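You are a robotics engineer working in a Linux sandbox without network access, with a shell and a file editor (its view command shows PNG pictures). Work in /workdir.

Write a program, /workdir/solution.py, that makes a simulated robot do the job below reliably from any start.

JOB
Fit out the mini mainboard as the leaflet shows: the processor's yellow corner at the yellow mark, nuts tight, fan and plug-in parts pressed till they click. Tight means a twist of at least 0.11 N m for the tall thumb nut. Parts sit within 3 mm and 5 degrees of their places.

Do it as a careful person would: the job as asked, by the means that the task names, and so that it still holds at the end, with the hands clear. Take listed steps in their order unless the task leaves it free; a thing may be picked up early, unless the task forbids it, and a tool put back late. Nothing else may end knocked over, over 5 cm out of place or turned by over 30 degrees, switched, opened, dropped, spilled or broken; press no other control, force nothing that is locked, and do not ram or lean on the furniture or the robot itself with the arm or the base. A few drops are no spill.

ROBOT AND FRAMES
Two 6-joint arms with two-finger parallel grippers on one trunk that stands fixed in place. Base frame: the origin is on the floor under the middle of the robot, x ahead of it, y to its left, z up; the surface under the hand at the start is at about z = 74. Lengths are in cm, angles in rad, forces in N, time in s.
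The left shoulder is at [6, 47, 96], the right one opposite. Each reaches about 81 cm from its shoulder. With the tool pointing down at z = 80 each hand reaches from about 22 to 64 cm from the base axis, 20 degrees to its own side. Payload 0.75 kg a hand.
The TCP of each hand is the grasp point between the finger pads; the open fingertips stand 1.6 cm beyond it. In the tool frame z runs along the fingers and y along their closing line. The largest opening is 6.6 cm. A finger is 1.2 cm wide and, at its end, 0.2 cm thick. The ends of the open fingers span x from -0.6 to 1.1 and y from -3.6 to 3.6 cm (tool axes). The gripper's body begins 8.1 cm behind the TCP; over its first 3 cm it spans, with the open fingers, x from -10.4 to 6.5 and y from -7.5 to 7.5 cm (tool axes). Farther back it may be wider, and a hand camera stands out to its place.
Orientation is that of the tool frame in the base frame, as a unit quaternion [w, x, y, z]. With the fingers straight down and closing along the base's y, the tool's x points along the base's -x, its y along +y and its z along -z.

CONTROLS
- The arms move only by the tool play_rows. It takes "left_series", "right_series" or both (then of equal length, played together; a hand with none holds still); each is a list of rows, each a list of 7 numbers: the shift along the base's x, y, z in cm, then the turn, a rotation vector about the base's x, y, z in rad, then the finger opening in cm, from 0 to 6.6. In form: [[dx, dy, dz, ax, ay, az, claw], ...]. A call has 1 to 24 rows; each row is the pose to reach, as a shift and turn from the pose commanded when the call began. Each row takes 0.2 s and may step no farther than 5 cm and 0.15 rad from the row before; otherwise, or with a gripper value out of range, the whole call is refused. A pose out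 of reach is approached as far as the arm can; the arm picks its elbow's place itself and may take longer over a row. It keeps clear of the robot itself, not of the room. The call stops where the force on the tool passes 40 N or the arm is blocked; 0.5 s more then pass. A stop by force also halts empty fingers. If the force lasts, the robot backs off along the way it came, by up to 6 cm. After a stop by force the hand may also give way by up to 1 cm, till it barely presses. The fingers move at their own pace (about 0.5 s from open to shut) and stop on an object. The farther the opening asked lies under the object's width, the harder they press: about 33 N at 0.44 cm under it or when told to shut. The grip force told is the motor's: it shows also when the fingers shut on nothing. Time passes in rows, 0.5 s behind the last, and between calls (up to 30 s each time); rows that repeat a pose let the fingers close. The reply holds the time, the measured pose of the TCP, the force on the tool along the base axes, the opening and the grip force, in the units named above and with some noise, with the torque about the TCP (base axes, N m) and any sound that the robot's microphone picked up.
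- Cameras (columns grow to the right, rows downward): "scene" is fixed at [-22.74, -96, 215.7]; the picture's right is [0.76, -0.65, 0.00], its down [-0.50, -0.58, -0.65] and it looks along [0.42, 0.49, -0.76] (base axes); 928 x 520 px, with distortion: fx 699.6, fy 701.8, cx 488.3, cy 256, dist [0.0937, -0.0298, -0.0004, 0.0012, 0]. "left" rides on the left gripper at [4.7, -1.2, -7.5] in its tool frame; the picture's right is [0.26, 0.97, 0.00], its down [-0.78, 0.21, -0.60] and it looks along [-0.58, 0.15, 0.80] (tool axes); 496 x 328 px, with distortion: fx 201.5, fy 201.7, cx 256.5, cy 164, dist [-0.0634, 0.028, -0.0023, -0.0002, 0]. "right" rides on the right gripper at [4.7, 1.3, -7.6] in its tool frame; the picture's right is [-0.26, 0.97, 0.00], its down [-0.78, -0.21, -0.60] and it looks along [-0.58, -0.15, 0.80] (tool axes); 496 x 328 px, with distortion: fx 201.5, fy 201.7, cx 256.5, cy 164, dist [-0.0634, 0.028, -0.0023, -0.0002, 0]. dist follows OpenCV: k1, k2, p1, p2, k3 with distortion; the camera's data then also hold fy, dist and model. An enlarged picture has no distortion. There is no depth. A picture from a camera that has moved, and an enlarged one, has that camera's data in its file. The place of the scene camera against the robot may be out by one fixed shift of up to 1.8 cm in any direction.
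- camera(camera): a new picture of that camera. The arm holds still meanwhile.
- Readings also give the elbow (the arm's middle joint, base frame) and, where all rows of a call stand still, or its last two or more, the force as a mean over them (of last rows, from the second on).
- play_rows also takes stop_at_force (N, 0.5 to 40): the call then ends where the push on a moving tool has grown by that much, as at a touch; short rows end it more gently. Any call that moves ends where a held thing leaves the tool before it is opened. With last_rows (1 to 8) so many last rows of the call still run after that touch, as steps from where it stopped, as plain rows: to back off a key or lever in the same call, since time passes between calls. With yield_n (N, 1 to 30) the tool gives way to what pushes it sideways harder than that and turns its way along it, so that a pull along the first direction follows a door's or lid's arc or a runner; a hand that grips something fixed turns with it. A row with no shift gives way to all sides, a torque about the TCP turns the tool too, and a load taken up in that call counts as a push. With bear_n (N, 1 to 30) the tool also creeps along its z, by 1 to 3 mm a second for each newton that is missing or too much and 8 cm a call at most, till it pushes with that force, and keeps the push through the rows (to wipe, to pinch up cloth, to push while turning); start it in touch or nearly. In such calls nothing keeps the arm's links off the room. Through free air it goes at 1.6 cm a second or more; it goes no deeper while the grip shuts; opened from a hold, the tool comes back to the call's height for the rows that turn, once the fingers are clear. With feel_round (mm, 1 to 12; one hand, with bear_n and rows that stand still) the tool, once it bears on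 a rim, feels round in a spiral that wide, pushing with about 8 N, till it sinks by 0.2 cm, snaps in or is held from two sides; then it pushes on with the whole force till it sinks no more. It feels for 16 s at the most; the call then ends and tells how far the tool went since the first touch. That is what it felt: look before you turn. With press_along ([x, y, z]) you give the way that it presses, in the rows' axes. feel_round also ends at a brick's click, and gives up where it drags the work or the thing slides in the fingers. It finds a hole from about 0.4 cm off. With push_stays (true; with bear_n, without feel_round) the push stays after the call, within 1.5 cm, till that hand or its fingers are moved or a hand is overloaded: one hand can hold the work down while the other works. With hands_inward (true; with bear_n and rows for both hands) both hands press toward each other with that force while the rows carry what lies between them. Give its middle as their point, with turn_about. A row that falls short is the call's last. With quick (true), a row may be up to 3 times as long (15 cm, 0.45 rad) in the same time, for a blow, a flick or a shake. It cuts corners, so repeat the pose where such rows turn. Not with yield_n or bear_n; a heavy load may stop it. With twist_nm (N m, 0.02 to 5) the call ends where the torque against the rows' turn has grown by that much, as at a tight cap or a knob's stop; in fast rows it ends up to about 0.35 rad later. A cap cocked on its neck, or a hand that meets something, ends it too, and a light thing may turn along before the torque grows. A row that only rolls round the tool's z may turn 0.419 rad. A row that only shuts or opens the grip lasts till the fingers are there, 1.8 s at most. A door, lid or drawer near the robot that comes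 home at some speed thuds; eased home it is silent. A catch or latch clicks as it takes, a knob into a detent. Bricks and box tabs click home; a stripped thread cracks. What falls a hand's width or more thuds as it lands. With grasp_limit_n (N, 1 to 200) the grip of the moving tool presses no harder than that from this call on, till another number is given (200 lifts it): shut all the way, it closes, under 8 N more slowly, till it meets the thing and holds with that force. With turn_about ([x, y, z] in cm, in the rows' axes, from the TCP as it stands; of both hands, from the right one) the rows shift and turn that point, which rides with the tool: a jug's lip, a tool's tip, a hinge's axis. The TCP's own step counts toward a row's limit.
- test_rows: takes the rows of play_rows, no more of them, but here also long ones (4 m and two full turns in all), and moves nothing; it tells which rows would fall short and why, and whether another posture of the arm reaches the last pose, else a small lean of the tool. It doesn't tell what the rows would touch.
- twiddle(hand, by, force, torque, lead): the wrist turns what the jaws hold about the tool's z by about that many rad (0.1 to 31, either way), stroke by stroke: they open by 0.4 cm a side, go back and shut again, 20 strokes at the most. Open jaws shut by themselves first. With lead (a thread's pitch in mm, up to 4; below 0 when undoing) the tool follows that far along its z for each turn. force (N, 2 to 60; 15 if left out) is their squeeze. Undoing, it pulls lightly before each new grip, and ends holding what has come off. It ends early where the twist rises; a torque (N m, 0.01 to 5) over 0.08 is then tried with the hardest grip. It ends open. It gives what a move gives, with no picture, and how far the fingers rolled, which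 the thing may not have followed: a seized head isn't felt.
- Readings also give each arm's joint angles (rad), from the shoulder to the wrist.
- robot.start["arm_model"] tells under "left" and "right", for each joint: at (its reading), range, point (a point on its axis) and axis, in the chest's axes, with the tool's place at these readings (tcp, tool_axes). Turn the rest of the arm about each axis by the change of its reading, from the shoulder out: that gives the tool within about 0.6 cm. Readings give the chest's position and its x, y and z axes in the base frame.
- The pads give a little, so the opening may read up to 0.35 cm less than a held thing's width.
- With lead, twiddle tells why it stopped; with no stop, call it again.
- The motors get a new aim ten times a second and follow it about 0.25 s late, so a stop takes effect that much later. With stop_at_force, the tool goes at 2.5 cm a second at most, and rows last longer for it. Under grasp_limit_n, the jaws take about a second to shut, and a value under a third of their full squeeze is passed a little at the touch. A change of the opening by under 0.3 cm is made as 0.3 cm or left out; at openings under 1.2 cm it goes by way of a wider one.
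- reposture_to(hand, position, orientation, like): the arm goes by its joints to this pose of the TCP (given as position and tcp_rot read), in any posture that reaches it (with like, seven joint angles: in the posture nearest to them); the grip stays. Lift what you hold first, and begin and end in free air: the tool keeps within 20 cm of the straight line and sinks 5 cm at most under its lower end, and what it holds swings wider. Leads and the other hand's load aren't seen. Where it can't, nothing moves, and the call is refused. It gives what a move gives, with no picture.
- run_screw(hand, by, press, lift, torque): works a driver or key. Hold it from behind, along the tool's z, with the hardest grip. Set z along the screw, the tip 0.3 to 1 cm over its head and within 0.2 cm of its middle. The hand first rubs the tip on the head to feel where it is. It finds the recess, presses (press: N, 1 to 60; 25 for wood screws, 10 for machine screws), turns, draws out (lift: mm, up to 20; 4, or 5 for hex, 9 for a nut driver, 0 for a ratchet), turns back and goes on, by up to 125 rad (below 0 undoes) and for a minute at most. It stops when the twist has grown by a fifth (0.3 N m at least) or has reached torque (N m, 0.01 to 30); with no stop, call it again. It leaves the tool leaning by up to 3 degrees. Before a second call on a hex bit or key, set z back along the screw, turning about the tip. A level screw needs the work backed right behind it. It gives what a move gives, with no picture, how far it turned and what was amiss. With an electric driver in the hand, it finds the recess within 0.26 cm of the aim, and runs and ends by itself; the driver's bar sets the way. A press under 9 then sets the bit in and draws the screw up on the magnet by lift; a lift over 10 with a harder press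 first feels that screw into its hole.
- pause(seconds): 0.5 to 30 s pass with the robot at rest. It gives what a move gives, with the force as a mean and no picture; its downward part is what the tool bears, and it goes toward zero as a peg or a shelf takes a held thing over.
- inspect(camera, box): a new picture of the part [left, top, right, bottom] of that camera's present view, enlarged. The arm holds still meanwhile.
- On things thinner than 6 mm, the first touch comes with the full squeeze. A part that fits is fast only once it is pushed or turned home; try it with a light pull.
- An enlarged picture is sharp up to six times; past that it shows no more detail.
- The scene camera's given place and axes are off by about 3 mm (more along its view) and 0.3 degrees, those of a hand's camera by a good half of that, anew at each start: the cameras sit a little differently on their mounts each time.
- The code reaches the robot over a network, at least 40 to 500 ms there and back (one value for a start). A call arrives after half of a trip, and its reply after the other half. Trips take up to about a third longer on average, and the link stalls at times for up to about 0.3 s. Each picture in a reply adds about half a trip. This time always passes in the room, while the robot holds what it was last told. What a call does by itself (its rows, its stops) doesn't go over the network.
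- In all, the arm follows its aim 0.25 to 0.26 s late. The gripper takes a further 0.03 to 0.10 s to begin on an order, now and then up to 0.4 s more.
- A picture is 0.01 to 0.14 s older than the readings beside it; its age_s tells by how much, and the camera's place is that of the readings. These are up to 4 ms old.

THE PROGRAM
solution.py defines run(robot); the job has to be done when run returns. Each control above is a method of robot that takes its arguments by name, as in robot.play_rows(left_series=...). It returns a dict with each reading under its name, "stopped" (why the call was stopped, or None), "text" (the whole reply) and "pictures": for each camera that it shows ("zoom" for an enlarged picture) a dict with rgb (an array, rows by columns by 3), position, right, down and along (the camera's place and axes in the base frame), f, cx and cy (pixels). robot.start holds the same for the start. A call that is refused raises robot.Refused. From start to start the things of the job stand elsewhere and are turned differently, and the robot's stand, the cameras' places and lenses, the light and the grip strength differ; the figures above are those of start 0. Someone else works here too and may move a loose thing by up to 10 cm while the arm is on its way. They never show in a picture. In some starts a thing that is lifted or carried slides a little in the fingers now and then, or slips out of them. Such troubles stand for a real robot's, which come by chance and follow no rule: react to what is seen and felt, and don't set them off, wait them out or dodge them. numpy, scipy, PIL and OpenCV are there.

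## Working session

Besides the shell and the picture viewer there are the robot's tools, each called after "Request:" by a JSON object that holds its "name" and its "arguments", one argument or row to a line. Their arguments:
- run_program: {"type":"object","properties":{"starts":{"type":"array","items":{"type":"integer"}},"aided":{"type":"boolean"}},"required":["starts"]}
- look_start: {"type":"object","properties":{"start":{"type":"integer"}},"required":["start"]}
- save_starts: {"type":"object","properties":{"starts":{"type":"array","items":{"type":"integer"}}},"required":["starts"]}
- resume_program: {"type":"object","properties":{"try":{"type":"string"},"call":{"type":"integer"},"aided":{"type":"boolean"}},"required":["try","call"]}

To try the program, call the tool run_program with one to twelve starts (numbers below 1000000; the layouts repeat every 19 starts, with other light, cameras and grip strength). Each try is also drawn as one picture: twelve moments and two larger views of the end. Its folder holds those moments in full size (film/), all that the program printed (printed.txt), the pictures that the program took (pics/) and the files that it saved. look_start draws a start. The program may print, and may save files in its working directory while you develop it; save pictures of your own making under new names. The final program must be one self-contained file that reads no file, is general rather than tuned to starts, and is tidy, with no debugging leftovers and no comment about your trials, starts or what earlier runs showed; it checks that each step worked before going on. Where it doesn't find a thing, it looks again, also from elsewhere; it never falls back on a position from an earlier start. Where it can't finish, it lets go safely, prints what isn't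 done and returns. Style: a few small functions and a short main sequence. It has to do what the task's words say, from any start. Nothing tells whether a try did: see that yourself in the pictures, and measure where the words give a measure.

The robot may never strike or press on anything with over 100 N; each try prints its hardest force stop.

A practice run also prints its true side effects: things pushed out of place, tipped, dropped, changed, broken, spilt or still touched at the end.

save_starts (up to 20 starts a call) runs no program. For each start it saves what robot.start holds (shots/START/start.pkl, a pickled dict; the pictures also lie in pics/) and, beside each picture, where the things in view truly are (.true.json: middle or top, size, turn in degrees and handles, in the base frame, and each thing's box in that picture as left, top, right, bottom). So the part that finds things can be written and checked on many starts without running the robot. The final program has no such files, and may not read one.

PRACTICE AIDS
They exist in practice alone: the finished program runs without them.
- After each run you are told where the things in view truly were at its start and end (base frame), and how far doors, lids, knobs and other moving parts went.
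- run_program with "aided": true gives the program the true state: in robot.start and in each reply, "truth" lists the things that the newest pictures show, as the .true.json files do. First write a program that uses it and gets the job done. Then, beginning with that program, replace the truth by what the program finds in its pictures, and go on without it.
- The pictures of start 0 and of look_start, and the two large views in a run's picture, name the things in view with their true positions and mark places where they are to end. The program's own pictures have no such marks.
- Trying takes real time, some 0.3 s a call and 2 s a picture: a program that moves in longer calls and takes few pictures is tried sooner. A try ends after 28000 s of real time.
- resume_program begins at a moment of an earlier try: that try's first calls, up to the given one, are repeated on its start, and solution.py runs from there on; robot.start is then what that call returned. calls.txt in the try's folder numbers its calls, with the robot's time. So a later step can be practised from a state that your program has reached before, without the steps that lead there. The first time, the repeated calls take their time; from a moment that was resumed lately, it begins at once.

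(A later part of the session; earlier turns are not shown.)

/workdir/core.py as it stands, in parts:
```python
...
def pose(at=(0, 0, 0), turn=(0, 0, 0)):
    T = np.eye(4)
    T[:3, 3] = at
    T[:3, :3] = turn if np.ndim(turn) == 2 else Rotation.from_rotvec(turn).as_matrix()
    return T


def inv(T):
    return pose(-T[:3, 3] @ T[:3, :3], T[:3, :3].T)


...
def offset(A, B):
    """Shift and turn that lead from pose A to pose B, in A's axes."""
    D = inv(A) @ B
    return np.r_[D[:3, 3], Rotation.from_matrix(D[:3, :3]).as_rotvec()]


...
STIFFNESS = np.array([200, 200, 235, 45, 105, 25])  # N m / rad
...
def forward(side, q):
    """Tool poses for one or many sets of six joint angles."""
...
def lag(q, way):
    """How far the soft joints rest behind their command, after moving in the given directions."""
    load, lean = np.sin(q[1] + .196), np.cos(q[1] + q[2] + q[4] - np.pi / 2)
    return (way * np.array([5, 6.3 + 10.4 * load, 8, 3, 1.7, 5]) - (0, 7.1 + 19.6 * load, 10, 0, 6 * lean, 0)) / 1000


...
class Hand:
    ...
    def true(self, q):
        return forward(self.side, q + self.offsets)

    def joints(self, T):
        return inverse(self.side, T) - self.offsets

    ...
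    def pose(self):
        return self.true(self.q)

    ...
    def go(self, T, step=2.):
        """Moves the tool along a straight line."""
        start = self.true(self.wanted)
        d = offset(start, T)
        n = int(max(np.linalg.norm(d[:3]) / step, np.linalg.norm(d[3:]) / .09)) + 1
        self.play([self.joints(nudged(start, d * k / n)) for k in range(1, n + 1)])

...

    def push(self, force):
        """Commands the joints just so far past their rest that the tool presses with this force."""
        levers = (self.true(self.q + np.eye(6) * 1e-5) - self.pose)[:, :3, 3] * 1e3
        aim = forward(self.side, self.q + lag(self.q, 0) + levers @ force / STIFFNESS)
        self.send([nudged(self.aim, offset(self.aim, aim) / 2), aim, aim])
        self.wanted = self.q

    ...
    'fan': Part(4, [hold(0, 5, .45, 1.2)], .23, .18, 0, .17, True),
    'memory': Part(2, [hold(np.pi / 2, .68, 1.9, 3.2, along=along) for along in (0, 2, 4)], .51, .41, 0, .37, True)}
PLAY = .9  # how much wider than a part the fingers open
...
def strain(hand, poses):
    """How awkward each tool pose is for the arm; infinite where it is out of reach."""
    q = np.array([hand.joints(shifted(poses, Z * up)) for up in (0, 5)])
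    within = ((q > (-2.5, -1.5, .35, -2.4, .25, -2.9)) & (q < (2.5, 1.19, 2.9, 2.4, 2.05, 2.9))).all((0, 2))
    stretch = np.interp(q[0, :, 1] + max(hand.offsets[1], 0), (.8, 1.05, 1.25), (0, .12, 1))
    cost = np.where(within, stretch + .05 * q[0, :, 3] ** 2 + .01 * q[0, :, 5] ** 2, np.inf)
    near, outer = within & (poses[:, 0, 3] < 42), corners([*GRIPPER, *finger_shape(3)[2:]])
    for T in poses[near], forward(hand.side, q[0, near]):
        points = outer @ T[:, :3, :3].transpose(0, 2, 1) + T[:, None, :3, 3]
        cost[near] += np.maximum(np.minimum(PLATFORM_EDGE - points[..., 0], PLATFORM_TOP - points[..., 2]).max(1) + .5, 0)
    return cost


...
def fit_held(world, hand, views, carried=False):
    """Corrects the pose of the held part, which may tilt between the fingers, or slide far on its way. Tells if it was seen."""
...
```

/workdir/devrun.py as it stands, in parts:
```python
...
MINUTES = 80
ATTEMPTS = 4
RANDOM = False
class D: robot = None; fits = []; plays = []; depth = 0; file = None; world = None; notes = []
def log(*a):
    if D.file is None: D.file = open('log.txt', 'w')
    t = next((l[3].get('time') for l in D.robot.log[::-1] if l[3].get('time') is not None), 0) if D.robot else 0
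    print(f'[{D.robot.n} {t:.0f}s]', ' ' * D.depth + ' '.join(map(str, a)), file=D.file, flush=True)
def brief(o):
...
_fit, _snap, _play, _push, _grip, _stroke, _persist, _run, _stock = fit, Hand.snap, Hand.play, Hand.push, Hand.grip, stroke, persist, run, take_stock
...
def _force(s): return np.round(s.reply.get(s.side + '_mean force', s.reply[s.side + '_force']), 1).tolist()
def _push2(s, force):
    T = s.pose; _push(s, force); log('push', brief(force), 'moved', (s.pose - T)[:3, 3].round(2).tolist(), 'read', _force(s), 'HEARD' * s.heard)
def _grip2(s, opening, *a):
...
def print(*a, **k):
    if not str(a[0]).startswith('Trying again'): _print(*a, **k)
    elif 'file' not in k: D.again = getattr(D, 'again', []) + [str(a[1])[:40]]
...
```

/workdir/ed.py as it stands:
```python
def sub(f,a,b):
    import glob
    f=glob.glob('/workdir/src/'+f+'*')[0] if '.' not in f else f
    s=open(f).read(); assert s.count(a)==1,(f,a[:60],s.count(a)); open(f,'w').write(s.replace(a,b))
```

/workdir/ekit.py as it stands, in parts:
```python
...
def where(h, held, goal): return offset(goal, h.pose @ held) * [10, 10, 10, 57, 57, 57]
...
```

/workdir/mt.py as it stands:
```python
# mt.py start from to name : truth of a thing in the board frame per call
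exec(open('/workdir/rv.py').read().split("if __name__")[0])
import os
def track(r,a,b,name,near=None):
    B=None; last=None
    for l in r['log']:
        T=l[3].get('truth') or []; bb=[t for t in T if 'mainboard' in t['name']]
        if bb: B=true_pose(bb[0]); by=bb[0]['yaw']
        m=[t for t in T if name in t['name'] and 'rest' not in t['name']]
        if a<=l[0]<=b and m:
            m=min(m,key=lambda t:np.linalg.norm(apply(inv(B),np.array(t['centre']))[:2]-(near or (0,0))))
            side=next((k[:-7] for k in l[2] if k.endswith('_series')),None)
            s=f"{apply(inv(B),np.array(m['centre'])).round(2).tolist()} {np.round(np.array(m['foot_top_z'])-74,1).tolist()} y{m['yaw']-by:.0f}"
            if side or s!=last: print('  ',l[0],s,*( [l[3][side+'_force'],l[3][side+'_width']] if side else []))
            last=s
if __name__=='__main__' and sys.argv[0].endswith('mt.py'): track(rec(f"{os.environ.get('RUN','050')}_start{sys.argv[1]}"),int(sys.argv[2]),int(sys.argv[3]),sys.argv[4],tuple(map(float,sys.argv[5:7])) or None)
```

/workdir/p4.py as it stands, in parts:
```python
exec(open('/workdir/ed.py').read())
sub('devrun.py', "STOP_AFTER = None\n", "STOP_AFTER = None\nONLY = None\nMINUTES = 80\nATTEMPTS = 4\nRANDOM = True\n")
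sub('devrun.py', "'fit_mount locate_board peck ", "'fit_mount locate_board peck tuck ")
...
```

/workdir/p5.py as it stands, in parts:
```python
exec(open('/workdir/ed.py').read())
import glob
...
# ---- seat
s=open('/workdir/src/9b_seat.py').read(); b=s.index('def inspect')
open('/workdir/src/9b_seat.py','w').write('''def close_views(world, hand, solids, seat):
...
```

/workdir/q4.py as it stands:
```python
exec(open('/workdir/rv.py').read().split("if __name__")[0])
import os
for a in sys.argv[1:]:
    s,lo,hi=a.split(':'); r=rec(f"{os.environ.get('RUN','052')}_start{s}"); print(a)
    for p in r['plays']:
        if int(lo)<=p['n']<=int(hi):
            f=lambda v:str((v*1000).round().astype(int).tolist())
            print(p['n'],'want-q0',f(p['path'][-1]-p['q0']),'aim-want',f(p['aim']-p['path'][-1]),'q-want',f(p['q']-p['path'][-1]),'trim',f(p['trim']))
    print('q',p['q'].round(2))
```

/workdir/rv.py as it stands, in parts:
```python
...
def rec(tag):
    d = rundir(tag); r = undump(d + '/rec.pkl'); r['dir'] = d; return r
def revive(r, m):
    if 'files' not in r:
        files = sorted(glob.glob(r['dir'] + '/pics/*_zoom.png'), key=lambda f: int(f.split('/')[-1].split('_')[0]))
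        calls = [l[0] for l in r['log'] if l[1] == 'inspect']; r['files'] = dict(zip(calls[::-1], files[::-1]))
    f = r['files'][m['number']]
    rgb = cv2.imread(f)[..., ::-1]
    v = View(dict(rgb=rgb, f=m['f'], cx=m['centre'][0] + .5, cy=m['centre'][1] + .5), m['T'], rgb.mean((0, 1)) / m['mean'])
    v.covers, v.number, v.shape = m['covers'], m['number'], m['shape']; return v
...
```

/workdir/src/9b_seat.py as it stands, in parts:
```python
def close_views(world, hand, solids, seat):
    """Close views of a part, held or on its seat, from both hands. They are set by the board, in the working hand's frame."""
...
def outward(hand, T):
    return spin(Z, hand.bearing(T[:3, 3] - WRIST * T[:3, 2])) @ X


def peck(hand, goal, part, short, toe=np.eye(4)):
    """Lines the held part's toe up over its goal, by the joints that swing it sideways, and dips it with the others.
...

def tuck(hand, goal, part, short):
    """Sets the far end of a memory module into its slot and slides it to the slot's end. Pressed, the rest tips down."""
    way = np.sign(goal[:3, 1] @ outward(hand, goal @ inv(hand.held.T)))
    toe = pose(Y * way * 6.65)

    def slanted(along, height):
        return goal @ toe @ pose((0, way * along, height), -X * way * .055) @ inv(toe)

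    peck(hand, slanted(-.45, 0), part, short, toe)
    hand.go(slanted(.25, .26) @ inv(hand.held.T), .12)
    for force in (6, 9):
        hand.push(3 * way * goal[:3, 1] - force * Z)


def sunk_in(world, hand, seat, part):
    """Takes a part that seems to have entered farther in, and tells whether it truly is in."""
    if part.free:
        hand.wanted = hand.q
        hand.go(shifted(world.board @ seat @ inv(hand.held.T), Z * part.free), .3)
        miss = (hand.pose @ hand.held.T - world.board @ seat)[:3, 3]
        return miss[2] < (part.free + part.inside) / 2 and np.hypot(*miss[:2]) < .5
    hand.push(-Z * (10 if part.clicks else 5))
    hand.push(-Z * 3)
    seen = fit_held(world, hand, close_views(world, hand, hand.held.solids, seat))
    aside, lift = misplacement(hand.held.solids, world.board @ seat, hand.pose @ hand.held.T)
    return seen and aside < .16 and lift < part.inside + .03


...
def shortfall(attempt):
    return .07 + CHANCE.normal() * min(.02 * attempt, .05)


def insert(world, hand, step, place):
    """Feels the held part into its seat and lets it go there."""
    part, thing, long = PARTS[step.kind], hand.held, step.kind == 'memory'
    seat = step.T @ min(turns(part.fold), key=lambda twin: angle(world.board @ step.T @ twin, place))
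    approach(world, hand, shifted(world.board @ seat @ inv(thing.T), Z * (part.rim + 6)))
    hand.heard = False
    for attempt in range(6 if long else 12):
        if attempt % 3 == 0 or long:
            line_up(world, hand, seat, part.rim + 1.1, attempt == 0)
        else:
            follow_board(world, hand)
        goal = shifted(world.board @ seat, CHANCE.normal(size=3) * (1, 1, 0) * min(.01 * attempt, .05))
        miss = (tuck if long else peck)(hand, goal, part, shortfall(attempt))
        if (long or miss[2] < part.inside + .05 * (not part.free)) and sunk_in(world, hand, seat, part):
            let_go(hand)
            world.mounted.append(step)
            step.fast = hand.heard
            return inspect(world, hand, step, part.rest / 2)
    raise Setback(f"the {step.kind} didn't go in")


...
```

```bash
cd /workdir; cat > p6.py <<'E'
exec(open('/workdir/ed.py').read())
sub('4', '''    def push(self, force):
        """Commands the joints just so far past their rest that the tool presses with this force."""
        levers = (self.true(self.q + np.eye(6) * 1e-5) - self.pose)[:, :3, 3] * 1e3
        aim = forward(self.side, self.q + lag(self.q, 0) + levers @ force / STIFFNESS)
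''', '''    def push(self, force, T=None):
        """Commands the joints just so far past their rest, or past a pose near by, that the tool presses with this force."""
        q = self.q if T is None else self.joints(T)
        levers = (self.true(self.q + np.eye(6) * 1e-5) - self.pose)[:, :3, 3] * 1e3
        aim = forward(self.side, q + lag(q, np.clip((q - self.q) / .01, -1, 1)) + levers @ force / STIFFNESS)
''')
sub('8', '''    cost = np.where(within, stretch''', '''    stretch += np.interp(q[..., 2].min(0), (.35, .6, .85), (1, .15, 0))
    cost = np.where(within, stretch''')
sub('8', ".51, .41, 0, .37, True)", ".51, .3, 0, .3, True)")
s=open('/workdir/src/9b_seat.py').read(); a=s.index('def tuck'); b=s.index('def sunk_in')
open('/workdir/src/9b_seat.py','w').write(s[:a]+'''def tuck(world, hand, seat, goal, part, short):
    """Sets the far end of a memory module into its slot, slides it up to the slot's end and lowers the near end."""
    way = np.sign(goal[:3, 1] @ outward(hand, goal @ inv(hand.held.T)))
    toe, force = pose(Y * way * 6.65), 4 * way * goal[:3, 1] - 7 * Z

    def slanted(along, height):
        return goal @ toe @ pose((0, way * along, height), -X * way * .055) @ inv(toe)

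    peck(hand, slanted(-.45, 0), part, short, toe)
    hand.go(slanted(.2, .2) @ inv(hand.held.T), .12)
    hand.push(force)
    for shares in (1 / 3, 1 / 2, 1), (1 / 2, 1):
        fit_held(world, hand, close_views(world, hand, hand.held.solids, seat))
        for share in shares:
            held = hand.held.T @ toe
            slant = offset(hand.pose @ held, world.board @ seat)[3:] @ goal[:3, 0]
            hand.push(force, hand.pose @ held @ pose(turn=X * slant * share) @ inv(held))


'''+s[b:])
sub('9b', '''        miss = (tuck if long else peck)(hand, goal, part, shortfall(attempt))
        if (long or miss[2] < part.inside + .05 * (not part.free)) and sunk_in(world, hand, seat, part):
''', '''        if long:
            tuck(world, hand, seat, goal, part, shortfall(attempt))
        elif peck(hand, goal, part, shortfall(attempt))[2] > part.inside + .05 * (not part.free):
            continue
        if sunk_in(world, hand, seat, part):
''')
s=open('devrun.py').read()
s=s.replace("""def _push2(s, force):
    T = s.pose; _push(s, force); log('push', brief(force), 'moved', (s.pose - T)[:3, 3].round(2).tolist(),""","""def _push2(s, force, *a):
    T = s.pose; _push(s, force, *a); log('push', brief(force), 'moved', (s.pose - T)[:3, 3].round(2).tolist(), *([(s.pose @ s.held.T - D.world.board)[:3, 3].round(2).tolist(), 'slant', round(np.degrees((s.pose @ s.held.T)[2, 1]), 1)] if s.held else []),""")
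s=s.replace("ATTEMPTS = 4","ATTEMPTS = 2")
open('devrun.py','w').write(s)
E
python3 p6.py; python3 build.py devrun.py; python3 -c "import solution"
```

```text
(no output)
```

Request:
{"name": "run_program", "arguments": {
  "starts": [58,59,62,64,69],
  "aided": true
}}

```text
start 58: the program ran to its end; ended at 866 s after 774 calls; force stops 0; side effects: none; picture: runs/053_start58/film.png
truly, at the start (base frame, cm): green mainboard middle [42.7, 7.2, 76.0], turned 1.0 degrees; processor middle [42.9, 22.3, 75.7], turned -107.0 degrees; low cooler middle [48.1, 32.6, 75.5], turned 84.0 degrees; orange spacer middle [30.2, 26.0, 74.6], turned 93.0 degrees; orange spacer middle [60.4, 39.0, 74.6], turned -14.0 degrees; orange spacer middle [30.0, 33.5, 74.6], turned -79.0 degrees; orange spacer middle [29.4, 21.7, 74.6], turned 93.0 degrees; tall thumb nut middle [46.4, -8.4, 75.0], turned 53.0 degrees; tall thumb nut middle [50.0, -16.4, 75.8], turned -71.0 degrees; tall thumb nut middle [57.6, -20.0, 75.0], turned 8.0 degrees; tall thumb nut middle [62.9, -26.3, 75.0], turned 103.0 degrees; red memory module middle [35.7, -5.9, 76.2], turned -101.0 degrees; red memory module middle [34.9, -10.0, 76.2], turned -101.0 degrees; small fan middle [36.1, 32.1, 74.6], turned -101.0 degrees; blue drive middle [42.3, -20.2, 74.6], turned -128.0 degrees; gold heat sink middle [32.9, -21.8, 74.8], turned -123.0 degrees
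truly, at the end (base frame, cm): green mainboard middle [42.9, 7.8, 76.0], turned 3.0 degrees; processor middle [42.9, 22.3, 75.7], turned -107.0 degrees; low cooler middle [48.1, 32.6, 75.5], turned 84.0 degrees; orange spacer middle [30.2, 26.0, 74.6], turned 93.0 degrees; orange spacer middle [60.4, 39.0, 74.6], turned -14.0 degrees; orange spacer middle [30.0, 33.5, 74.6], turned -79.0 degrees; orange spacer middle [29.4, 21.7, 74.6], turned 93.0 degrees; tall thumb nut middle [46.4, -8.4, 75.0], turned 53.0 degrees; tall thumb nut middle [50.0, -16.4, 75.8], turned -71.0 degrees; tall thumb nut middle [57.6, -20.0, 75.0], turned 8.0 degrees; tall thumb nut middle [62.9, -26.3, 75.0], turned 103.0 degrees; red memory module middle [36.5, -4.1, 74.8], turned 79.0 degrees; red memory module middle [34.8, -12.4, 74.5], turned 78.0 degrees; small fan middle [36.1, 32.1, 74.6], turned -101.0 degrees; blue drive middle [42.3, -20.2, 74.6], turned -128.0 degrees; gold heat sink middle [32.9, -21.8, 74.8], turned -123.0 degrees
The board is fitted out.
setbacks ["the memory didn't go in", "the memory didn't go in", 'no way was found to take the memory', "the memory didn't go in"] gave up ['memory', 'memory'] calls 774 min 20

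start 59: the program ran to its end; ended at 872 s after 872 calls; force stops 0; side effects: none; picture: runs/053_start59/film.png
truly, at the start (base frame, cm): green mainboard middle [52.6, 6.0, 76.0], turned -93.0 degrees; processor middle [43.0, 26.4, 75.7], turned -65.0 degrees; low cooler middle [53.2, 22.2, 75.5], turned -86.0 degrees; orange spacer middle [44.6, 32.3, 74.6], turned 66.0 degrees; orange spacer middle [66.5, 36.1, 74.6], turned 152.0 degrees; orange spacer middle [42.9, 41.9, 74.6], turned 2.0 degrees; orange spacer middle [40.1, 5.7, 74.6], turned -154.0 degrees; tall thumb nut middle [59.2, -7.9, 75.3], turned 165.0 degrees; tall thumb nut middle [61.2, -12.1, 76.4], turned -90.0 degrees; tall thumb nut middle [55.4, -16.9, 75.0], turned 53.0 degrees; tall thumb nut middle [56.9, -32.7, 75.0], turned 44.0 degrees; red memory module middle [47.7, -6.9, 76.2], turned -90.0 degrees; red memory module middle [47.7, -11.1, 76.2], turned -90.0 degrees; small fan middle [52.0, 34.0, 74.6], turned 107.0 degrees; blue drive middle [46.3, -23.6, 74.6], turned -2.0 degrees; gold heat sink middle [43.8, 19.8, 74.8], turned 152.0 degrees
truly, at the end (base frame, cm): green mainboard middle [52.1, 5.9, 76.0], turned -96.0 degrees; processor middle [43.0, 26.4, 75.7], turned -65.0 degrees; low cooler middle [53.2, 22.2, 75.5], turned -86.0 degrees; orange spacer middle [44.6, 32.3, 74.6], turned 66.0 degrees; orange spacer middle [66.5, 36.1, 74.6], turned 152.0 degrees; orange spacer middle [42.9, 41.9, 74.6], turned 2.0 degrees; orange spacer middle [40.1, 5.7, 74.6], turned -154.0 degrees; tall thumb nut middle [59.2, -7.9, 75.3], turned 165.0 degrees; tall thumb nut middle [61.2, -12.1, 76.4], turned -90.0 degrees; tall thumb nut middle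 [55.4, -16.9, 75.0], turned 53.0 degrees; tall thumb nut middle [56.9, -32.7, 75.0], turned 44.0 degrees; red memory module middle [48.2, -8.5, 75.1], turned 92.0 degrees; red memory module middle [48.3, -12.6, 74.9], turned 91.0 degrees; small fan middle [52.0, 34.0, 74.6], turned 107.0 degrees; blue drive middle [46.3, -23.6, 74.6], turned -2.0 degrees; gold heat sink middle [43.8, 19.8, 74.8], turned 152.0 degrees
The board is fitted out.
setbacks ["the memory didn't go in", "the memory didn't get to its place over ", "the memory didn't go in", "the memory didn't go in"] gave up ['memory', 'memory'] calls 872 min 22

start 62: the program ran to its end; ended at 943 s after 977 calls; force stops 0; side effects: none; picture: runs/053_start62/film.png
truly, at the start (base frame, cm): green mainboard middle [48.6, -1.4, 76.0], turned -90.0 degrees; processor middle [35.6, 12.4, 75.7], turned -78.0 degrees; low cooler middle [51.6, 15.7, 75.5], turned -86.0 degrees; orange spacer middle [43.4, 18.7, 74.6], turned -144.0 degrees; orange spacer middle [47.7, 29.0, 74.6], turned -48.0 degrees; orange spacer middle [36.9, 23.3, 74.6], turned 134.0 degrees; orange spacer middle [56.8, 32.1, 74.6], turned 65.0 degrees; tall thumb nut middle [56.2, -17.3, 76.4], turned -90.0 degrees; tall thumb nut middle [52.2, -21.2, 75.0], turned 25.0 degrees; tall thumb nut middle [51.6, -26.6, 74.9], turned 146.0 degrees; tall thumb nut middle [52.5, -32.1, 75.0], turned 122.0 degrees; red memory module middle [41.6, -19.4, 76.2], turned -79.0 degrees; red memory module middle [42.4, -23.6, 76.2], turned -79.0 degrees; small fan middle [48.2, 35.8, 74.6], turned 42.0 degrees; blue drive middle [38.9, -39.3, 74.6], turned -115.0 degrees; gold heat sink middle [65.3, -30.6, 74.8],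 turned 19.0 degrees
truly, at the end (base frame, cm): green mainboard middle [48.0, -1.6, 76.0], turned -93.0 degrees; processor middle [35.6, 12.4, 75.7], turned -78.0 degrees; low cooler middle [51.6, 15.7, 75.5], turned -86.0 degrees; orange spacer middle [43.4, 18.7, 74.6], turned -144.0 degrees; orange spacer middle [47.7, 29.0, 74.6], turned -48.0 degrees; orange spacer middle [36.9, 23.3, 74.6], turned 134.0 degrees; orange spacer middle [56.8, 32.1, 74.6], turned 65.0 degrees; tall thumb nut middle [52.5, -21.3, 74.9], turned -23.0 degrees; tall thumb nut middle [51.6, -26.6, 74.9], turned 146.0 degrees; tall thumb nut middle [52.5, -32.1, 75.0], turned 122.0 degrees; red memory module middle [42.0, -19.5, 76.2], turned -80.0 degrees; red memory module middle [44.0, -23.5, 76.2], turned -79.0 degrees; small fan middle [48.2, 35.8, 74.6], turned 42.0 degrees; blue drive middle [38.9, -39.3, 74.6], turned -115.0 degrees; gold heat sink middle [65.3, -30.6, 74.8], turned 19.0 degrees; purple radio module middle [39.2, -31.1, 74.7], turned -161.0 degrees
The board is fitted out.
setbacks ["the memory didn't go in", "the memory didn't go in", "the memory didn't go in", "the memory didn't go in"] gave up ['memory', 'memory'] calls 977 min 24

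start 64: the program ran to its end; ended at 873 s after 659 calls; force stops 0; side effects: none; picture: runs/053_start64/film.png
truly, at the start (base frame, cm): green mainboard middle [34.7, 5.3, 76.0], turned 0.0 degrees; processor middle [33.5, 20.9, 75.7], turned -104.0 degrees; low cooler middle [44.1, 21.6, 75.5], turned -74.0 degrees; orange spacer middle [50.9, 11.7, 74.6], turned 175.0 degrees; orange spacer middle [28.1, 33.0, 74.6], turned 13.0 degrees; orange spacer middle [48.4, 40.4, 74.6], turned 50.0 degrees; orange spacer middle [36.5, 32.9, 74.6], turned 144.0 degrees; tall thumb nut middle [51.4, -1.6, 75.0], turned -172.0 degrees; tall thumb nut middle [47.4, -6.5, 75.0], turned -80.0 degrees; tall thumb nut middle [62.9, -19.3, 75.0], turned -134.0 degrees; tall thumb nut middle [68.7, -19.3, 75.0], turned 82.0 degrees; red memory module middle [36.0, -9.4, 76.2], turned -85.0 degrees; red memory module middle [36.4, -13.6, 76.2], turned -85.0 degrees; small fan middle [49.9, 48.1, 74.6], turned -72.0 degrees; blue drive middle [65.1, -29.6, 74.6], turned -37.0 degrees; gold heat sink middle [52.2, -29.8, 74.8], turned 160.0 degrees
truly, at the end (base frame, cm): green mainboard middle [34.8, 4.9, 76.0], turned -1.0 degrees; processor middle [33.5, 20.9, 75.7], turned -104.0 degrees; low cooler middle [44.1, 21.6, 75.5], turned -74.0 degrees; orange spacer middle [50.9, 11.7, 74.6], turned 175.0 degrees; orange spacer middle [28.1, 33.0, 74.6], turned 13.0 degrees; orange spacer middle [48.4, 40.4, 74.6], turned 50.0 degrees; orange spacer middle [36.5, 32.9, 74.6], turned 144.0 degrees; tall thumb nut middle [51.4, -1.6, 75.0], turned -172.0 degrees; tall thumb nut middle [47.4, -6.5, 75.0], turned -80.0 degrees; red memory module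 middle [36.0, -9.2, 76.6], turned -86.0 degrees; red memory module middle [36.8, -13.4, 76.2], turned -84.0 degrees; small fan middle [49.9, 48.1, 74.6], turned -72.0 degrees; blue drive middle [65.1, -29.6, 74.6], turned -37.0 degrees; purple radio module middle [37.7, -26.6, 74.7], turned 37.0 degrees; processor rest middle [33.5, 20.9, 74.7], turned -104.0 degrees; purple keycap middle [27.0, 64.6, 74.5], turned -90.0 degrees
The board is fitted out.
setbacks ["the memory didn't go in", "the memory didn't go in", "the memory didn't get to its place over ", "the memory didn't get to its place over "] gave up ['memory', 'memory'] calls 659 min 20

start 69: the program ran to its end; ended at 819 s after 896 calls; force stops 0; side effects: none; picture: runs/053_start69/film.png
truly, at the start (base frame, cm): green mainboard middle [44.7, -11.4, 76.0], turned -89.0 degrees; processor middle [42.3, 4.2, 75.7], turned -67.0 degrees; low cooler middle [60.7, 20.1, 75.5], turned -145.0 degrees; orange spacer middle [48.9, 6.6, 74.6], turned 31.0 degrees; orange spacer middle [46.7, 29.6, 74.6], turned 133.0 degrees; orange spacer middle [43.5, 19.2, 74.6], turned -32.0 degrees; orange spacer middle [50.7, 19.1, 74.6], turned 108.0 degrees; tall thumb nut middle [54.9, -27.8, 75.8], turned 36.0 degrees; tall thumb nut middle [56.2, -32.1, 76.4], turned -90.0 degrees; tall thumb nut middle [48.6, -35.1, 75.0], turned 161.0 degrees; tall thumb nut middle [42.8, -44.8, 75.0], turned -77.0 degrees; red memory module middle [43.2, -27.9, 76.2], turned -93.0 degrees; red memory module middle [43.0, -32.1, 76.2], turned -93.0 degrees; small fan middle [44.3, 12.5, 74.6], turned -127.0 degrees; blue drive middle [66.3, -41.6, 74.6], turned -10.0 degrees; gold heat sink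 middle [42.4, -37.8, 74.8], turned 135.0 degrees
truly, at the end (base frame, cm): green mainboard middle [44.0, -11.5, 76.0], turned -92.0 degrees; processor middle [42.3, 4.2, 75.7], turned -67.0 degrees; low cooler middle [60.7, 20.1, 75.5], turned -145.0 degrees; orange spacer middle [48.9, 6.6, 74.6], turned 31.0 degrees; orange spacer middle [46.7, 29.6, 74.6], turned 133.0 degrees; orange spacer middle [43.5, 19.2, 74.6], turned -32.0 degrees; orange spacer middle [50.7, 19.1, 74.6], turned 108.0 degrees; tall thumb nut middle [54.9, -27.8, 75.8], turned 36.0 degrees; tall thumb nut middle [56.2, -32.1, 76.4], turned -90.0 degrees; tall thumb nut middle [42.8, -44.8, 75.0], turned -77.0 degrees; red memory module middle [43.2, -29.7, 75.1], turned 87.0 degrees; red memory module middle [43.1, -32.0, 76.2], turned -93.0 degrees; small fan middle [44.3, 12.5, 74.6], turned -127.0 degrees; blue drive middle [66.3, -41.6, 74.6], turned -10.0 degrees; gold heat sink middle [42.4, -37.8, 74.8], turned 135.0 degrees; purple radio module middle [34.5, -23.9, 74.7], turned -156.0 degrees
The board is fitted out.
setbacks ["the memory didn't go in", "the memory didn't go in", "the memory didn't go in", "the memory didn't go in"] gave up ['memory', 'memory'] calls 896 min 22
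```

```bash
cd /workdir; for d in runs/053_start*; do echo $d $(grep -E "misplacement" $d/log.txt | sed -E 's/.* t([0-9]+)> -> \(([0-9.]+) ([0-9.-]+)\)/\1:\2,\3/' | head -12| tr '\n' ' ' | cut -c1-300); done; awk '/insert/{f=1} f' runs/053_start69/log.txt | grep -E "peck|push|fit_about|misplace" | sed -n '15,32p' | sed -E 's/ [0-9]+s\]/]/; s/ +/ /g; s/, / /g' | cut -c1-150
```

```text
runs/053_start58 2:0.069,0.530 2:0.067,0.548 2:0.078,0.551 2:0.085,0.480 2:0.149,0.522 2:0.193,0.635 2:0.324,0.618 2:0.279,0.589 2:0.282,0.592 2:0.307,0.638 2:0.240,0.610 2:0.095,0.538
runs/053_start59 1:0.095,0.422 0:0.123,0.355 0:0.297,0.531 3:0.355,0.762 4:0.274,0.733 2:0.328,0.590 1:0.126,0.382 1:0.261,0.530 3:0.582,0.221 4:0.087,0.785 3:0.083,0.734 3:0.171,0.731
runs/053_start62 4:0.113,0.956 4:0.088,0.931 4:0.109,0.830 2:0.231,0.717 1:0.340,0.589 4:0.121,0.839 4:0.106,0.844 4:0.111,0.894 4:0.126,0.906 3:0.103,0.796 3:0.112,0.804 3:0.189,0.714
runs/053_start64 2:0.202,0.584 3:0.148,0.684 2:0.100,0.662 1:0.364,0.562 1:0.095,0.481 1:0.289,0.584 3:0.194,0.761 2:0.294,0.623 1:0.548,0.536 0:0.479,0.486 3:0.129,0.630 1:0.451,0.550
runs/053_start69 3:0.100,0.644 3:0.095,0.684 3:0.104,0.705 2:0.106,0.618 3:0.103,0.690 1:0.137,0.446 2:0.114,0.647 3:0.097,0.738 4:0.089,1.106 3:0.114,0.853 2:0.112,0.593 3:0.140,0.937
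[162] fit#59 fit_about memory [160 161] share 0.79 moved [0.05 0.01 0.01] [-0.2 -0.2 0.2]
[167] peck right <45.16 -16.52 75.85 y91 t3> 0.082 <-0.00 -6.65 -0.00 y0 t0> -> [0.055 0.024 0.139]
[169] push [4.0 0.037 -7.006] moved [-0.01 -0.05 -0.03] [0.84 -4.99 2.14] slant 3.3 read [-4.5 -1.4 2.9] 
[173] fit#63 fit_about memory [171 172] share 0.69 moved [-0.0 0.0 0.03] [0.7 -0.1 -0.1]
[174] push [4.0 0.037 -7.006] moved [0.01 0.0 -0.06] [0.85 -4.97 2.07] slant 3.8 read [-2.2 1.1 6.0] 
[175] push [4.0 0.037 -7.006] moved [-0.02 0.0 -0.09] [0.84 -4.98 1.98] slant 3.5 read [-0.7 0.6 7.5] 
[176] push [4.0 0.037 -7.006] moved [-0.06 0.02 -0.07] [0.82 -4.96 1.91] slant 2.9 read [-0.7 1.7 6.1] 
[180] fit#67 fit_about memory [178 179] share 0.70 moved [-0.01 -0.01 -0.0] [0.1 0.2 -0.0]
[181] push [4.0 0.037 -7.006] moved [-0.02 0.0 -0.02] [0.81 -4.99 1.87] slant 2.6 read [0.1 1.9 8.1] 
[182] push [4.0 0.037 -7.006] moved [-0.03 0.01 -0.01] [0.87 -4.97 1.85] slant 1.1 read [0.1 2.2 6.4] 
[183] push [-0.0 -0.0 -10.0] moved [-0.01 -0.01 0.0] [0.86 -4.98 1.85] slant 1.0 read [-1.3 -1.2 6.6] 
[184] push [-0.0 -0.0 -3.0] moved [0.0 -0.0 0.01] [0.86 -4.98 1.86] slant 1.0 read [0.6 1.2 0.1] 
[188] fit#71 fit_about memory [186 187] share 0.65 moved [-0.03 0.0 0.02] [1.6 0.1 -0.1]
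[188] misplacement () <45.55 -16.49 75.50 y90 t0> <45.51 -16.49 75.88 y91 t3> -> (0.095 0.684)
[193] fit#75 fit_about memory [191 192] share 0.83 moved [0.07 0.0 0.0] [-0.1 0.1 0.3]
[195] peck right <45.16 -16.51 75.84 y91 t3> 0.110 <-0.00 -6.65 -0.00 y0 t0> -> [-0.024 -0.007 0.084]
[197] push [4.0 0.037 -7.009] moved [-0.03 -0.02 -0.12] [0.77 -4.95 2.05] slant 3.0 read [-3.1 0.0 1.7] 
[201] fit#79 fit_about memory [199 200] share 0.63 moved [-0.01 0.0 0.03] [0.3 -0.1 -0.0]
```

```bash
cd /workdir; RUN=053 python3 mt.py 69 167 185 memory 5 0.8; grep -n "misplacement" runs/053_start58/log.txt | head -2 | cut -c1-40;  RUN=053 python3 mt.py 58 150 172 memory 5 0.8 | tail -12; python3 - <<'E'
exec(open('/workdir/rv.py').read().split("if __name__")[0])
r=rec('053_start69')
for l in r['log']:
    if l[0]==184: print([t for t in l[3]['truth'] if 'memory' in t['name'] or 'mainboard' in t['name']][:2])
for f in r['fits']:
    if f['n'] in (188,) and f['kind']=='memory': print(r['fits'].index(f) if 0 else f['n'])
E
```

```text
   167 [5.01, 0.51, 3.7] [1.6, 5.8] y-1 [-2.2, -2.8, 0.2] 0.59
   168 [5.0, 1.0, 3.8] [1.7, 5.9] y0 [-7.3, -3.5, 1.9] 0.59
   169 [5.0, 1.0, 3.8] [1.7, 5.9] y0 [-4.5, -1.4, 2.9] 0.59
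   174 [5.0, 1.0, 3.7] [1.6, 5.8] y1 [-2.2, 1.1, 6.0] 0.59
   175 [5.0, 0.9, 3.7] [1.6, 5.7] y1 [-0.7, 0.6, 7.5] 0.59
   176 [5.0, 0.9, 3.6] [1.6, 5.5] y1 [-0.7, 1.7, 6.1] 0.59
   181 [5.0, 0.9, 3.5] [1.6, 5.5] y1 [0.1, 1.9, 8.1] 0.59
   182 [5.0, 0.9, 3.5] [1.6, 5.5] y1 [0.1, 2.2, 6.4] 0.59
   183 [5.0, 0.9, 3.5] [1.6, 5.5] y1 [-1.3, -1.2, 6.6] 0.59
   184 [5.0, 0.9, 3.5] [1.6, 5.5] y1 [0.6, 1.2, 0.1] 0.59
145:[160 218s]   misplacement () <48.13 
176:[189 242s]   misplacement () <48.13 
   153 [5.01, 0.71, 3.5] [1.7, 5.4] y-180 [1.5, 0.7, 8.6] 0.58
   154 [5.01, 0.71, 3.5] [1.7, 5.4] y-180 [2.1, 0.0, 7.1] 0.58
   155 [5.01, 0.71, 3.5] [1.6, 5.4] y-180 [-1.2, -0.3, 7.6] 0.58
   156 [5.01, 0.71, 3.5] [1.6, 5.4] y-180 [-1.0, -0.6, 0.9] 0.58
   161 [5.01, 0.81, 4.9] [3.2, 6.6] y-180 [4.2, -3.9, -1.6] 0.58
   166 [4.83, 1.42, 4.5] [2.4, 6.6] y-180 [-3.9, 3.1, 0.0] 0.58
   167 [4.73, 1.42, 4.4] [2.3, 6.4] y-180 [-0.7, 1.6, 0.7] 0.58
   168 [4.92, 1.21, 3.6] [1.6, 5.7] y-180 [-3.4, 2.6, 1.0] 0.58
   169 [5.01, 0.61, 3.8] [1.7, 5.8] y-180 [-4.7, 5.7, 1.7] 0.58
   170 [5.01, 0.61, 3.8] [1.7, 5.9] y-180 [-0.6, 3.1, 4.0] 0.58
   171 [5.01, 0.61, 3.8] [1.7, 5.8] y-180
   172 [5.01, 0.61, 3.7] [1.7, 5.8] y-180
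[{'name': 'green mainboard', 'centre': [44.6, -11.4, 76.0], 'size': [18.6, 18.6, 4.0], 'yaw': -90.0, 'tilt': 0, 'foot_top_z': [74.0, 78.0]}, {'name': 'red memory module', 'centre': [45.5, -16.4, 77.5], 'size': [0.7, 13.3, 3.3], 'yaw': -89.0, 'tilt': 3, 'foot_top_z': [75.6, 79.5]}]
188
```

```bash
cd /workdir; grep "fit_about memory" runs/053_start58/log.txt | awk '{print $1,$3}' | sed -n '14,22p' | tr '\n' ' '; python3 - <<'E'
import cv2,glob,numpy as np
ims=[cv2.imread(glob.glob(f'/workdir/runs/053_start69/pics/*{n}_*.png')[0]) for n in (187,)] if glob.glob('/workdir/runs/053_start69/pics/*187_*.png') else []
print(len(ims), sorted(glob.glob('/workdir/runs/053_start69/pics/*'))[100:104])
E
cat rv.py | head -30
```

```text
[136 fit#57 [136 fit#58 [145 fit#62 [152 fit#66 [160 fit#70 [165 fit#74 [174 fit#78 [181 fit#82 [189 fit#86 0 ['/workdir/runs/053_start69/pics/098_zoom.json', '/workdir/runs/053_start69/pics/098_zoom.png', '/workdir/runs/053_start69/pics/103_zoom.json', '/workdir/runs/053_start69/pics/103_zoom.png']
exec(open('/workdir/core.py').read()); exec(open('/workdir/devkit.py').read())
import glob, json, sys
def rundir(tag): return glob.glob(f'/workdir/runs/*{tag}')[-1] if '/' not in tag else tag
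def rec(tag):
    d = rundir(tag); r = undump(d + '/rec.pkl'); r['dir'] = d; return r
def revive(r, m):
    if 'files' not in r:
        files = sorted(glob.glob(r['dir'] + '/pics/*_zoom.png'), key=lambda f: int(f.split('/')[-1].split('_')[0]))
        calls = [l[0] for l in r['log'] if l[1] == 'inspect']; r['files'] = dict(zip(calls[::-1], files[::-1]))
    f = r['files'][m['number']]
    rgb = cv2.imread(f)[..., ::-1]
    v = View(dict(rgb=rgb, f=m['f'], cx=m['centre'][0] + .5, cy=m['centre'][1] + .5), m['T'], rgb.mean((0, 1)) / m['mean'])
    v.covers, v.number, v.shape = m['covers'], m['number'], m['shape']; return v
def show(r, ks, name='tmp/a.png', s=1.5, n=2, T=None):
    ims = []
    for k in ks:
        f = r['fits'][k]
        for m in f['views']:
            v = revive(r, m); im = draw(v, f['solids'] or v.shape, f['T'] if T is None else T, f['scene'], s)
            cv2.putText(im, f"#{k} {f['who'][0]} {f['kind']} {m['number']} {f['share']:.2f}", (5, 18), 0, .6, (255, 255, 0), 2); ims.append(im)
    save(ims, name, min(n, len(ims)))
exec('def free_mask' + open('/workdir/sv.py').read().split('def free_mask')[1])
def survey_views(r): return [revive(r, m) for m in [f for f in r['fits'] if f['who'][0] == 'furnish'][1]['views']]
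if __name__ == '__main__' and len(sys.argv) > 2 and sys.argv[0].endswith('rv.py'):
    show(rec(sys.argv[1]), map(int, sys.argv[2:]))
```

```bash
cd /workdir; python3 - <<'E'
exec(open('/workdir/rv.py').read().split("if __name__")[0])
ims=[]
for tag,k in (('053_start58',70),('053_start69',71)):
    r=rec(tag); f=r['fits'][k]
    for m in f['views']:
        v=revive(r,m); im=cv2.imread(r['files'][m['number']]); im=(255*(im/255.)**.6).astype(np.uint8)
        ims.append(cv2.resize(im,None,fx=1.9,fy=1.9,interpolation=cv2.INTER_CUBIC))
cv2.imwrite('tmp/a.png',np.vstack([np.hstack(ims[:2]),np.hstack(ims[2:])]))
E
```

```text
(no output)
```

View /workdir/tmp/a.png

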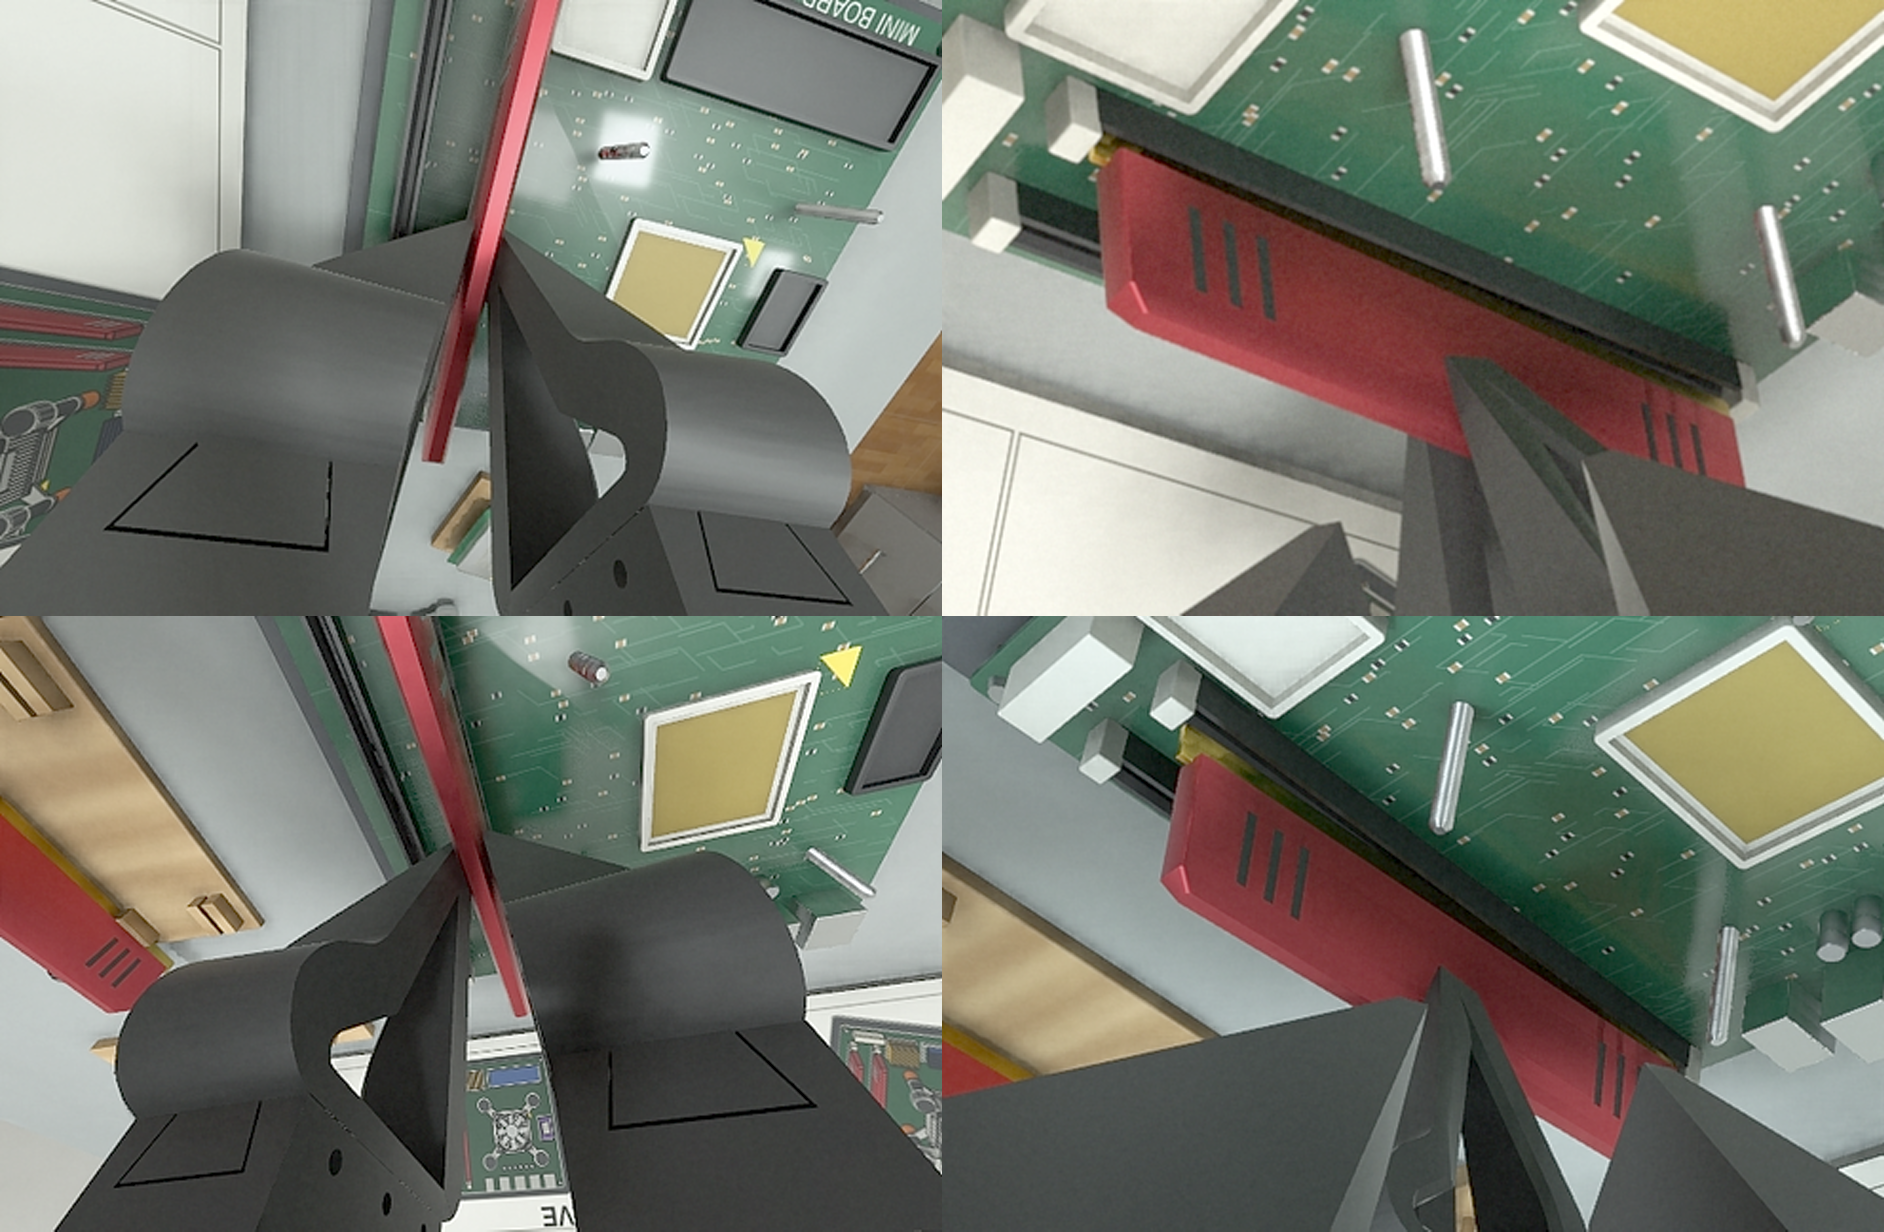

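```bash
cd /workdir; for s in 66 71; do awk '/====== fit_part memory/{f=1} f' runs/050_start$s/log.txt | grep -E "tuck|misplacement|push|let_go|fit_held" | tail -n 400 | grep -B6 -A9 -m1 "let_go" | sed -E 's/ [0-9]+s\]/]/; s/ +/ /g; s/, / /g' | cut -c1-140; done
```

```text
[2225] tuck right <47.92 -1.07 75.44 y93 t0> 0.153 -> [0.268 -0.253 0.179]
[2226] push [-0.0 -0.0 -10.0] moved [-0.09 -0.07 -0.24] read [-0.4 -1.2 7.6] 
[2227] push [-0.0 -0.0 -3.0] moved [-0.0 0.01 -0.0] read [1.1 -0.3 3.5] 
[2231] fit#878 fit_held memory [2229 2231] share 0.40 moved [-0.08 0.0 0.03] [-0.1 -0.1 0.4]
[2231] misplacement () <47.87 -0.96 75.46 y93 t0> <48.02 -1.36 75.37 y93 t1> -> (0.426 -0.061)
[2232] push [-0.0 -0.0 -2.0] moved [-0.0 0.01 0.04] read [1.5 2.2 5.0] 
[2234] let_go right -> memory
[2238] misplacement () <47.85 -0.99 75.44 y-87 t0> <47.85 -0.99 75.62 y-87 t0> -> (0.003 0.188)
[2239] push [0.0 0.0 0.0] moved [-0.04 0.04 -0.05] read [-0.4 1.0 -0.1] HEARD
[2241] push [0.0 0.0 0.0] moved [0.06 0.07 0.17] read [0.7 -0.5 -0.1] 
[2265] push [0.0 0.0 0.0] moved [0.04 -0.01 0.03] read [0.1 0.4 1.4] HEARD
[2267] push [0.0 0.0 0.0] moved [-0.07 -0.08 -0.16] read [-2.5 -3.5 -0.7] 
[2282] push [0.0 0.0 0.0] moved [0.02 -0.0 0.01] read [1.1 0.2 -0.2] HEARD
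[2284] push [0.0 0.0 0.0] moved [-0.12 -0.13 -0.45] read [-1.6 -1.9 -2.0] 
[2299] push [0.0 0.0 0.0] moved [0.03 -0.01 0.02] read [-0.1 -0.1 0.4] HEARD
[2300] push [0.0 0.0 0.0] moved [-0.05 -0.04 -0.1] read [-1.8 -0.4 -0.1] 
[1053] tuck right <42.67 -4.75 75.46 y84 t0> 0.211 -> [0.268 -0.376 0.139]
[1054] push [-0.0 -0.0 -10.0] moved [-0.12 -0.05 -0.23] read [0.6 -0.7 7.5] 
[1055] push [-0.0 -0.0 -3.0] moved [-0.01 0.0 -0.0] read [-1.0 -0.6 1.5] 
[1059] fit#395 fit_held memory [1057 1059] share 0.37 moved [-0.05 0.01 -0.0] [-0.6 0.0 0.4]
[1059] misplacement () <42.70 -4.71 75.45 y83 t0> <42.76 -5.14 75.33 y83 t1> -> (0.432 -0.090)
[1060] push [-0.0 -0.0 -2.0] moved [0.01 0.01 0.04] read [0.0 0.1 0.3] 
[1062] let_go right -> memory
[1066] misplacement () <42.70 -4.70 75.46 y-97 t0> <42.59 -4.83 75.55 y-97 t1> -> (0.174 0.156)
[1067] push [0.0 0.0 0.0] moved [-0.0 0.06 -0.07] read [-0.5 0.7 -0.5] 
[1069] push [0.0 0.0 0.0] moved [0.0 0.13 0.23] read [0.2 1.8 0.8] 
[1093] fit#416 fit_held memory [1091 1093] share 0.45 moved [0.18 0.03 -0.1] [0.8 -0.0 0.2]
[1099] tuck right <42.64 -4.70 75.49 y-97 t0> 0.105 -> [0.005 0.249 0.517]
[1104] fit#421 fit_held memory [1102 1104] share 0.48 moved [0.05 0.02 0.06] [0.4 -0.0 0.0]
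[1110] tuck right <42.62 -4.68 75.51 y-97 t0> 0.213 -> [0.04 0.178 0.547]
[1115] fit#426 fit_held memory [1113 1115] share 0.49 moved [-0.01 0.01 0.02] [0.3 -0.0 0.0]
[1124] tuck right <42.63 -4.73 75.50 y-97 t0> 0.169 -> [-0.019 0.244 0.574]
```

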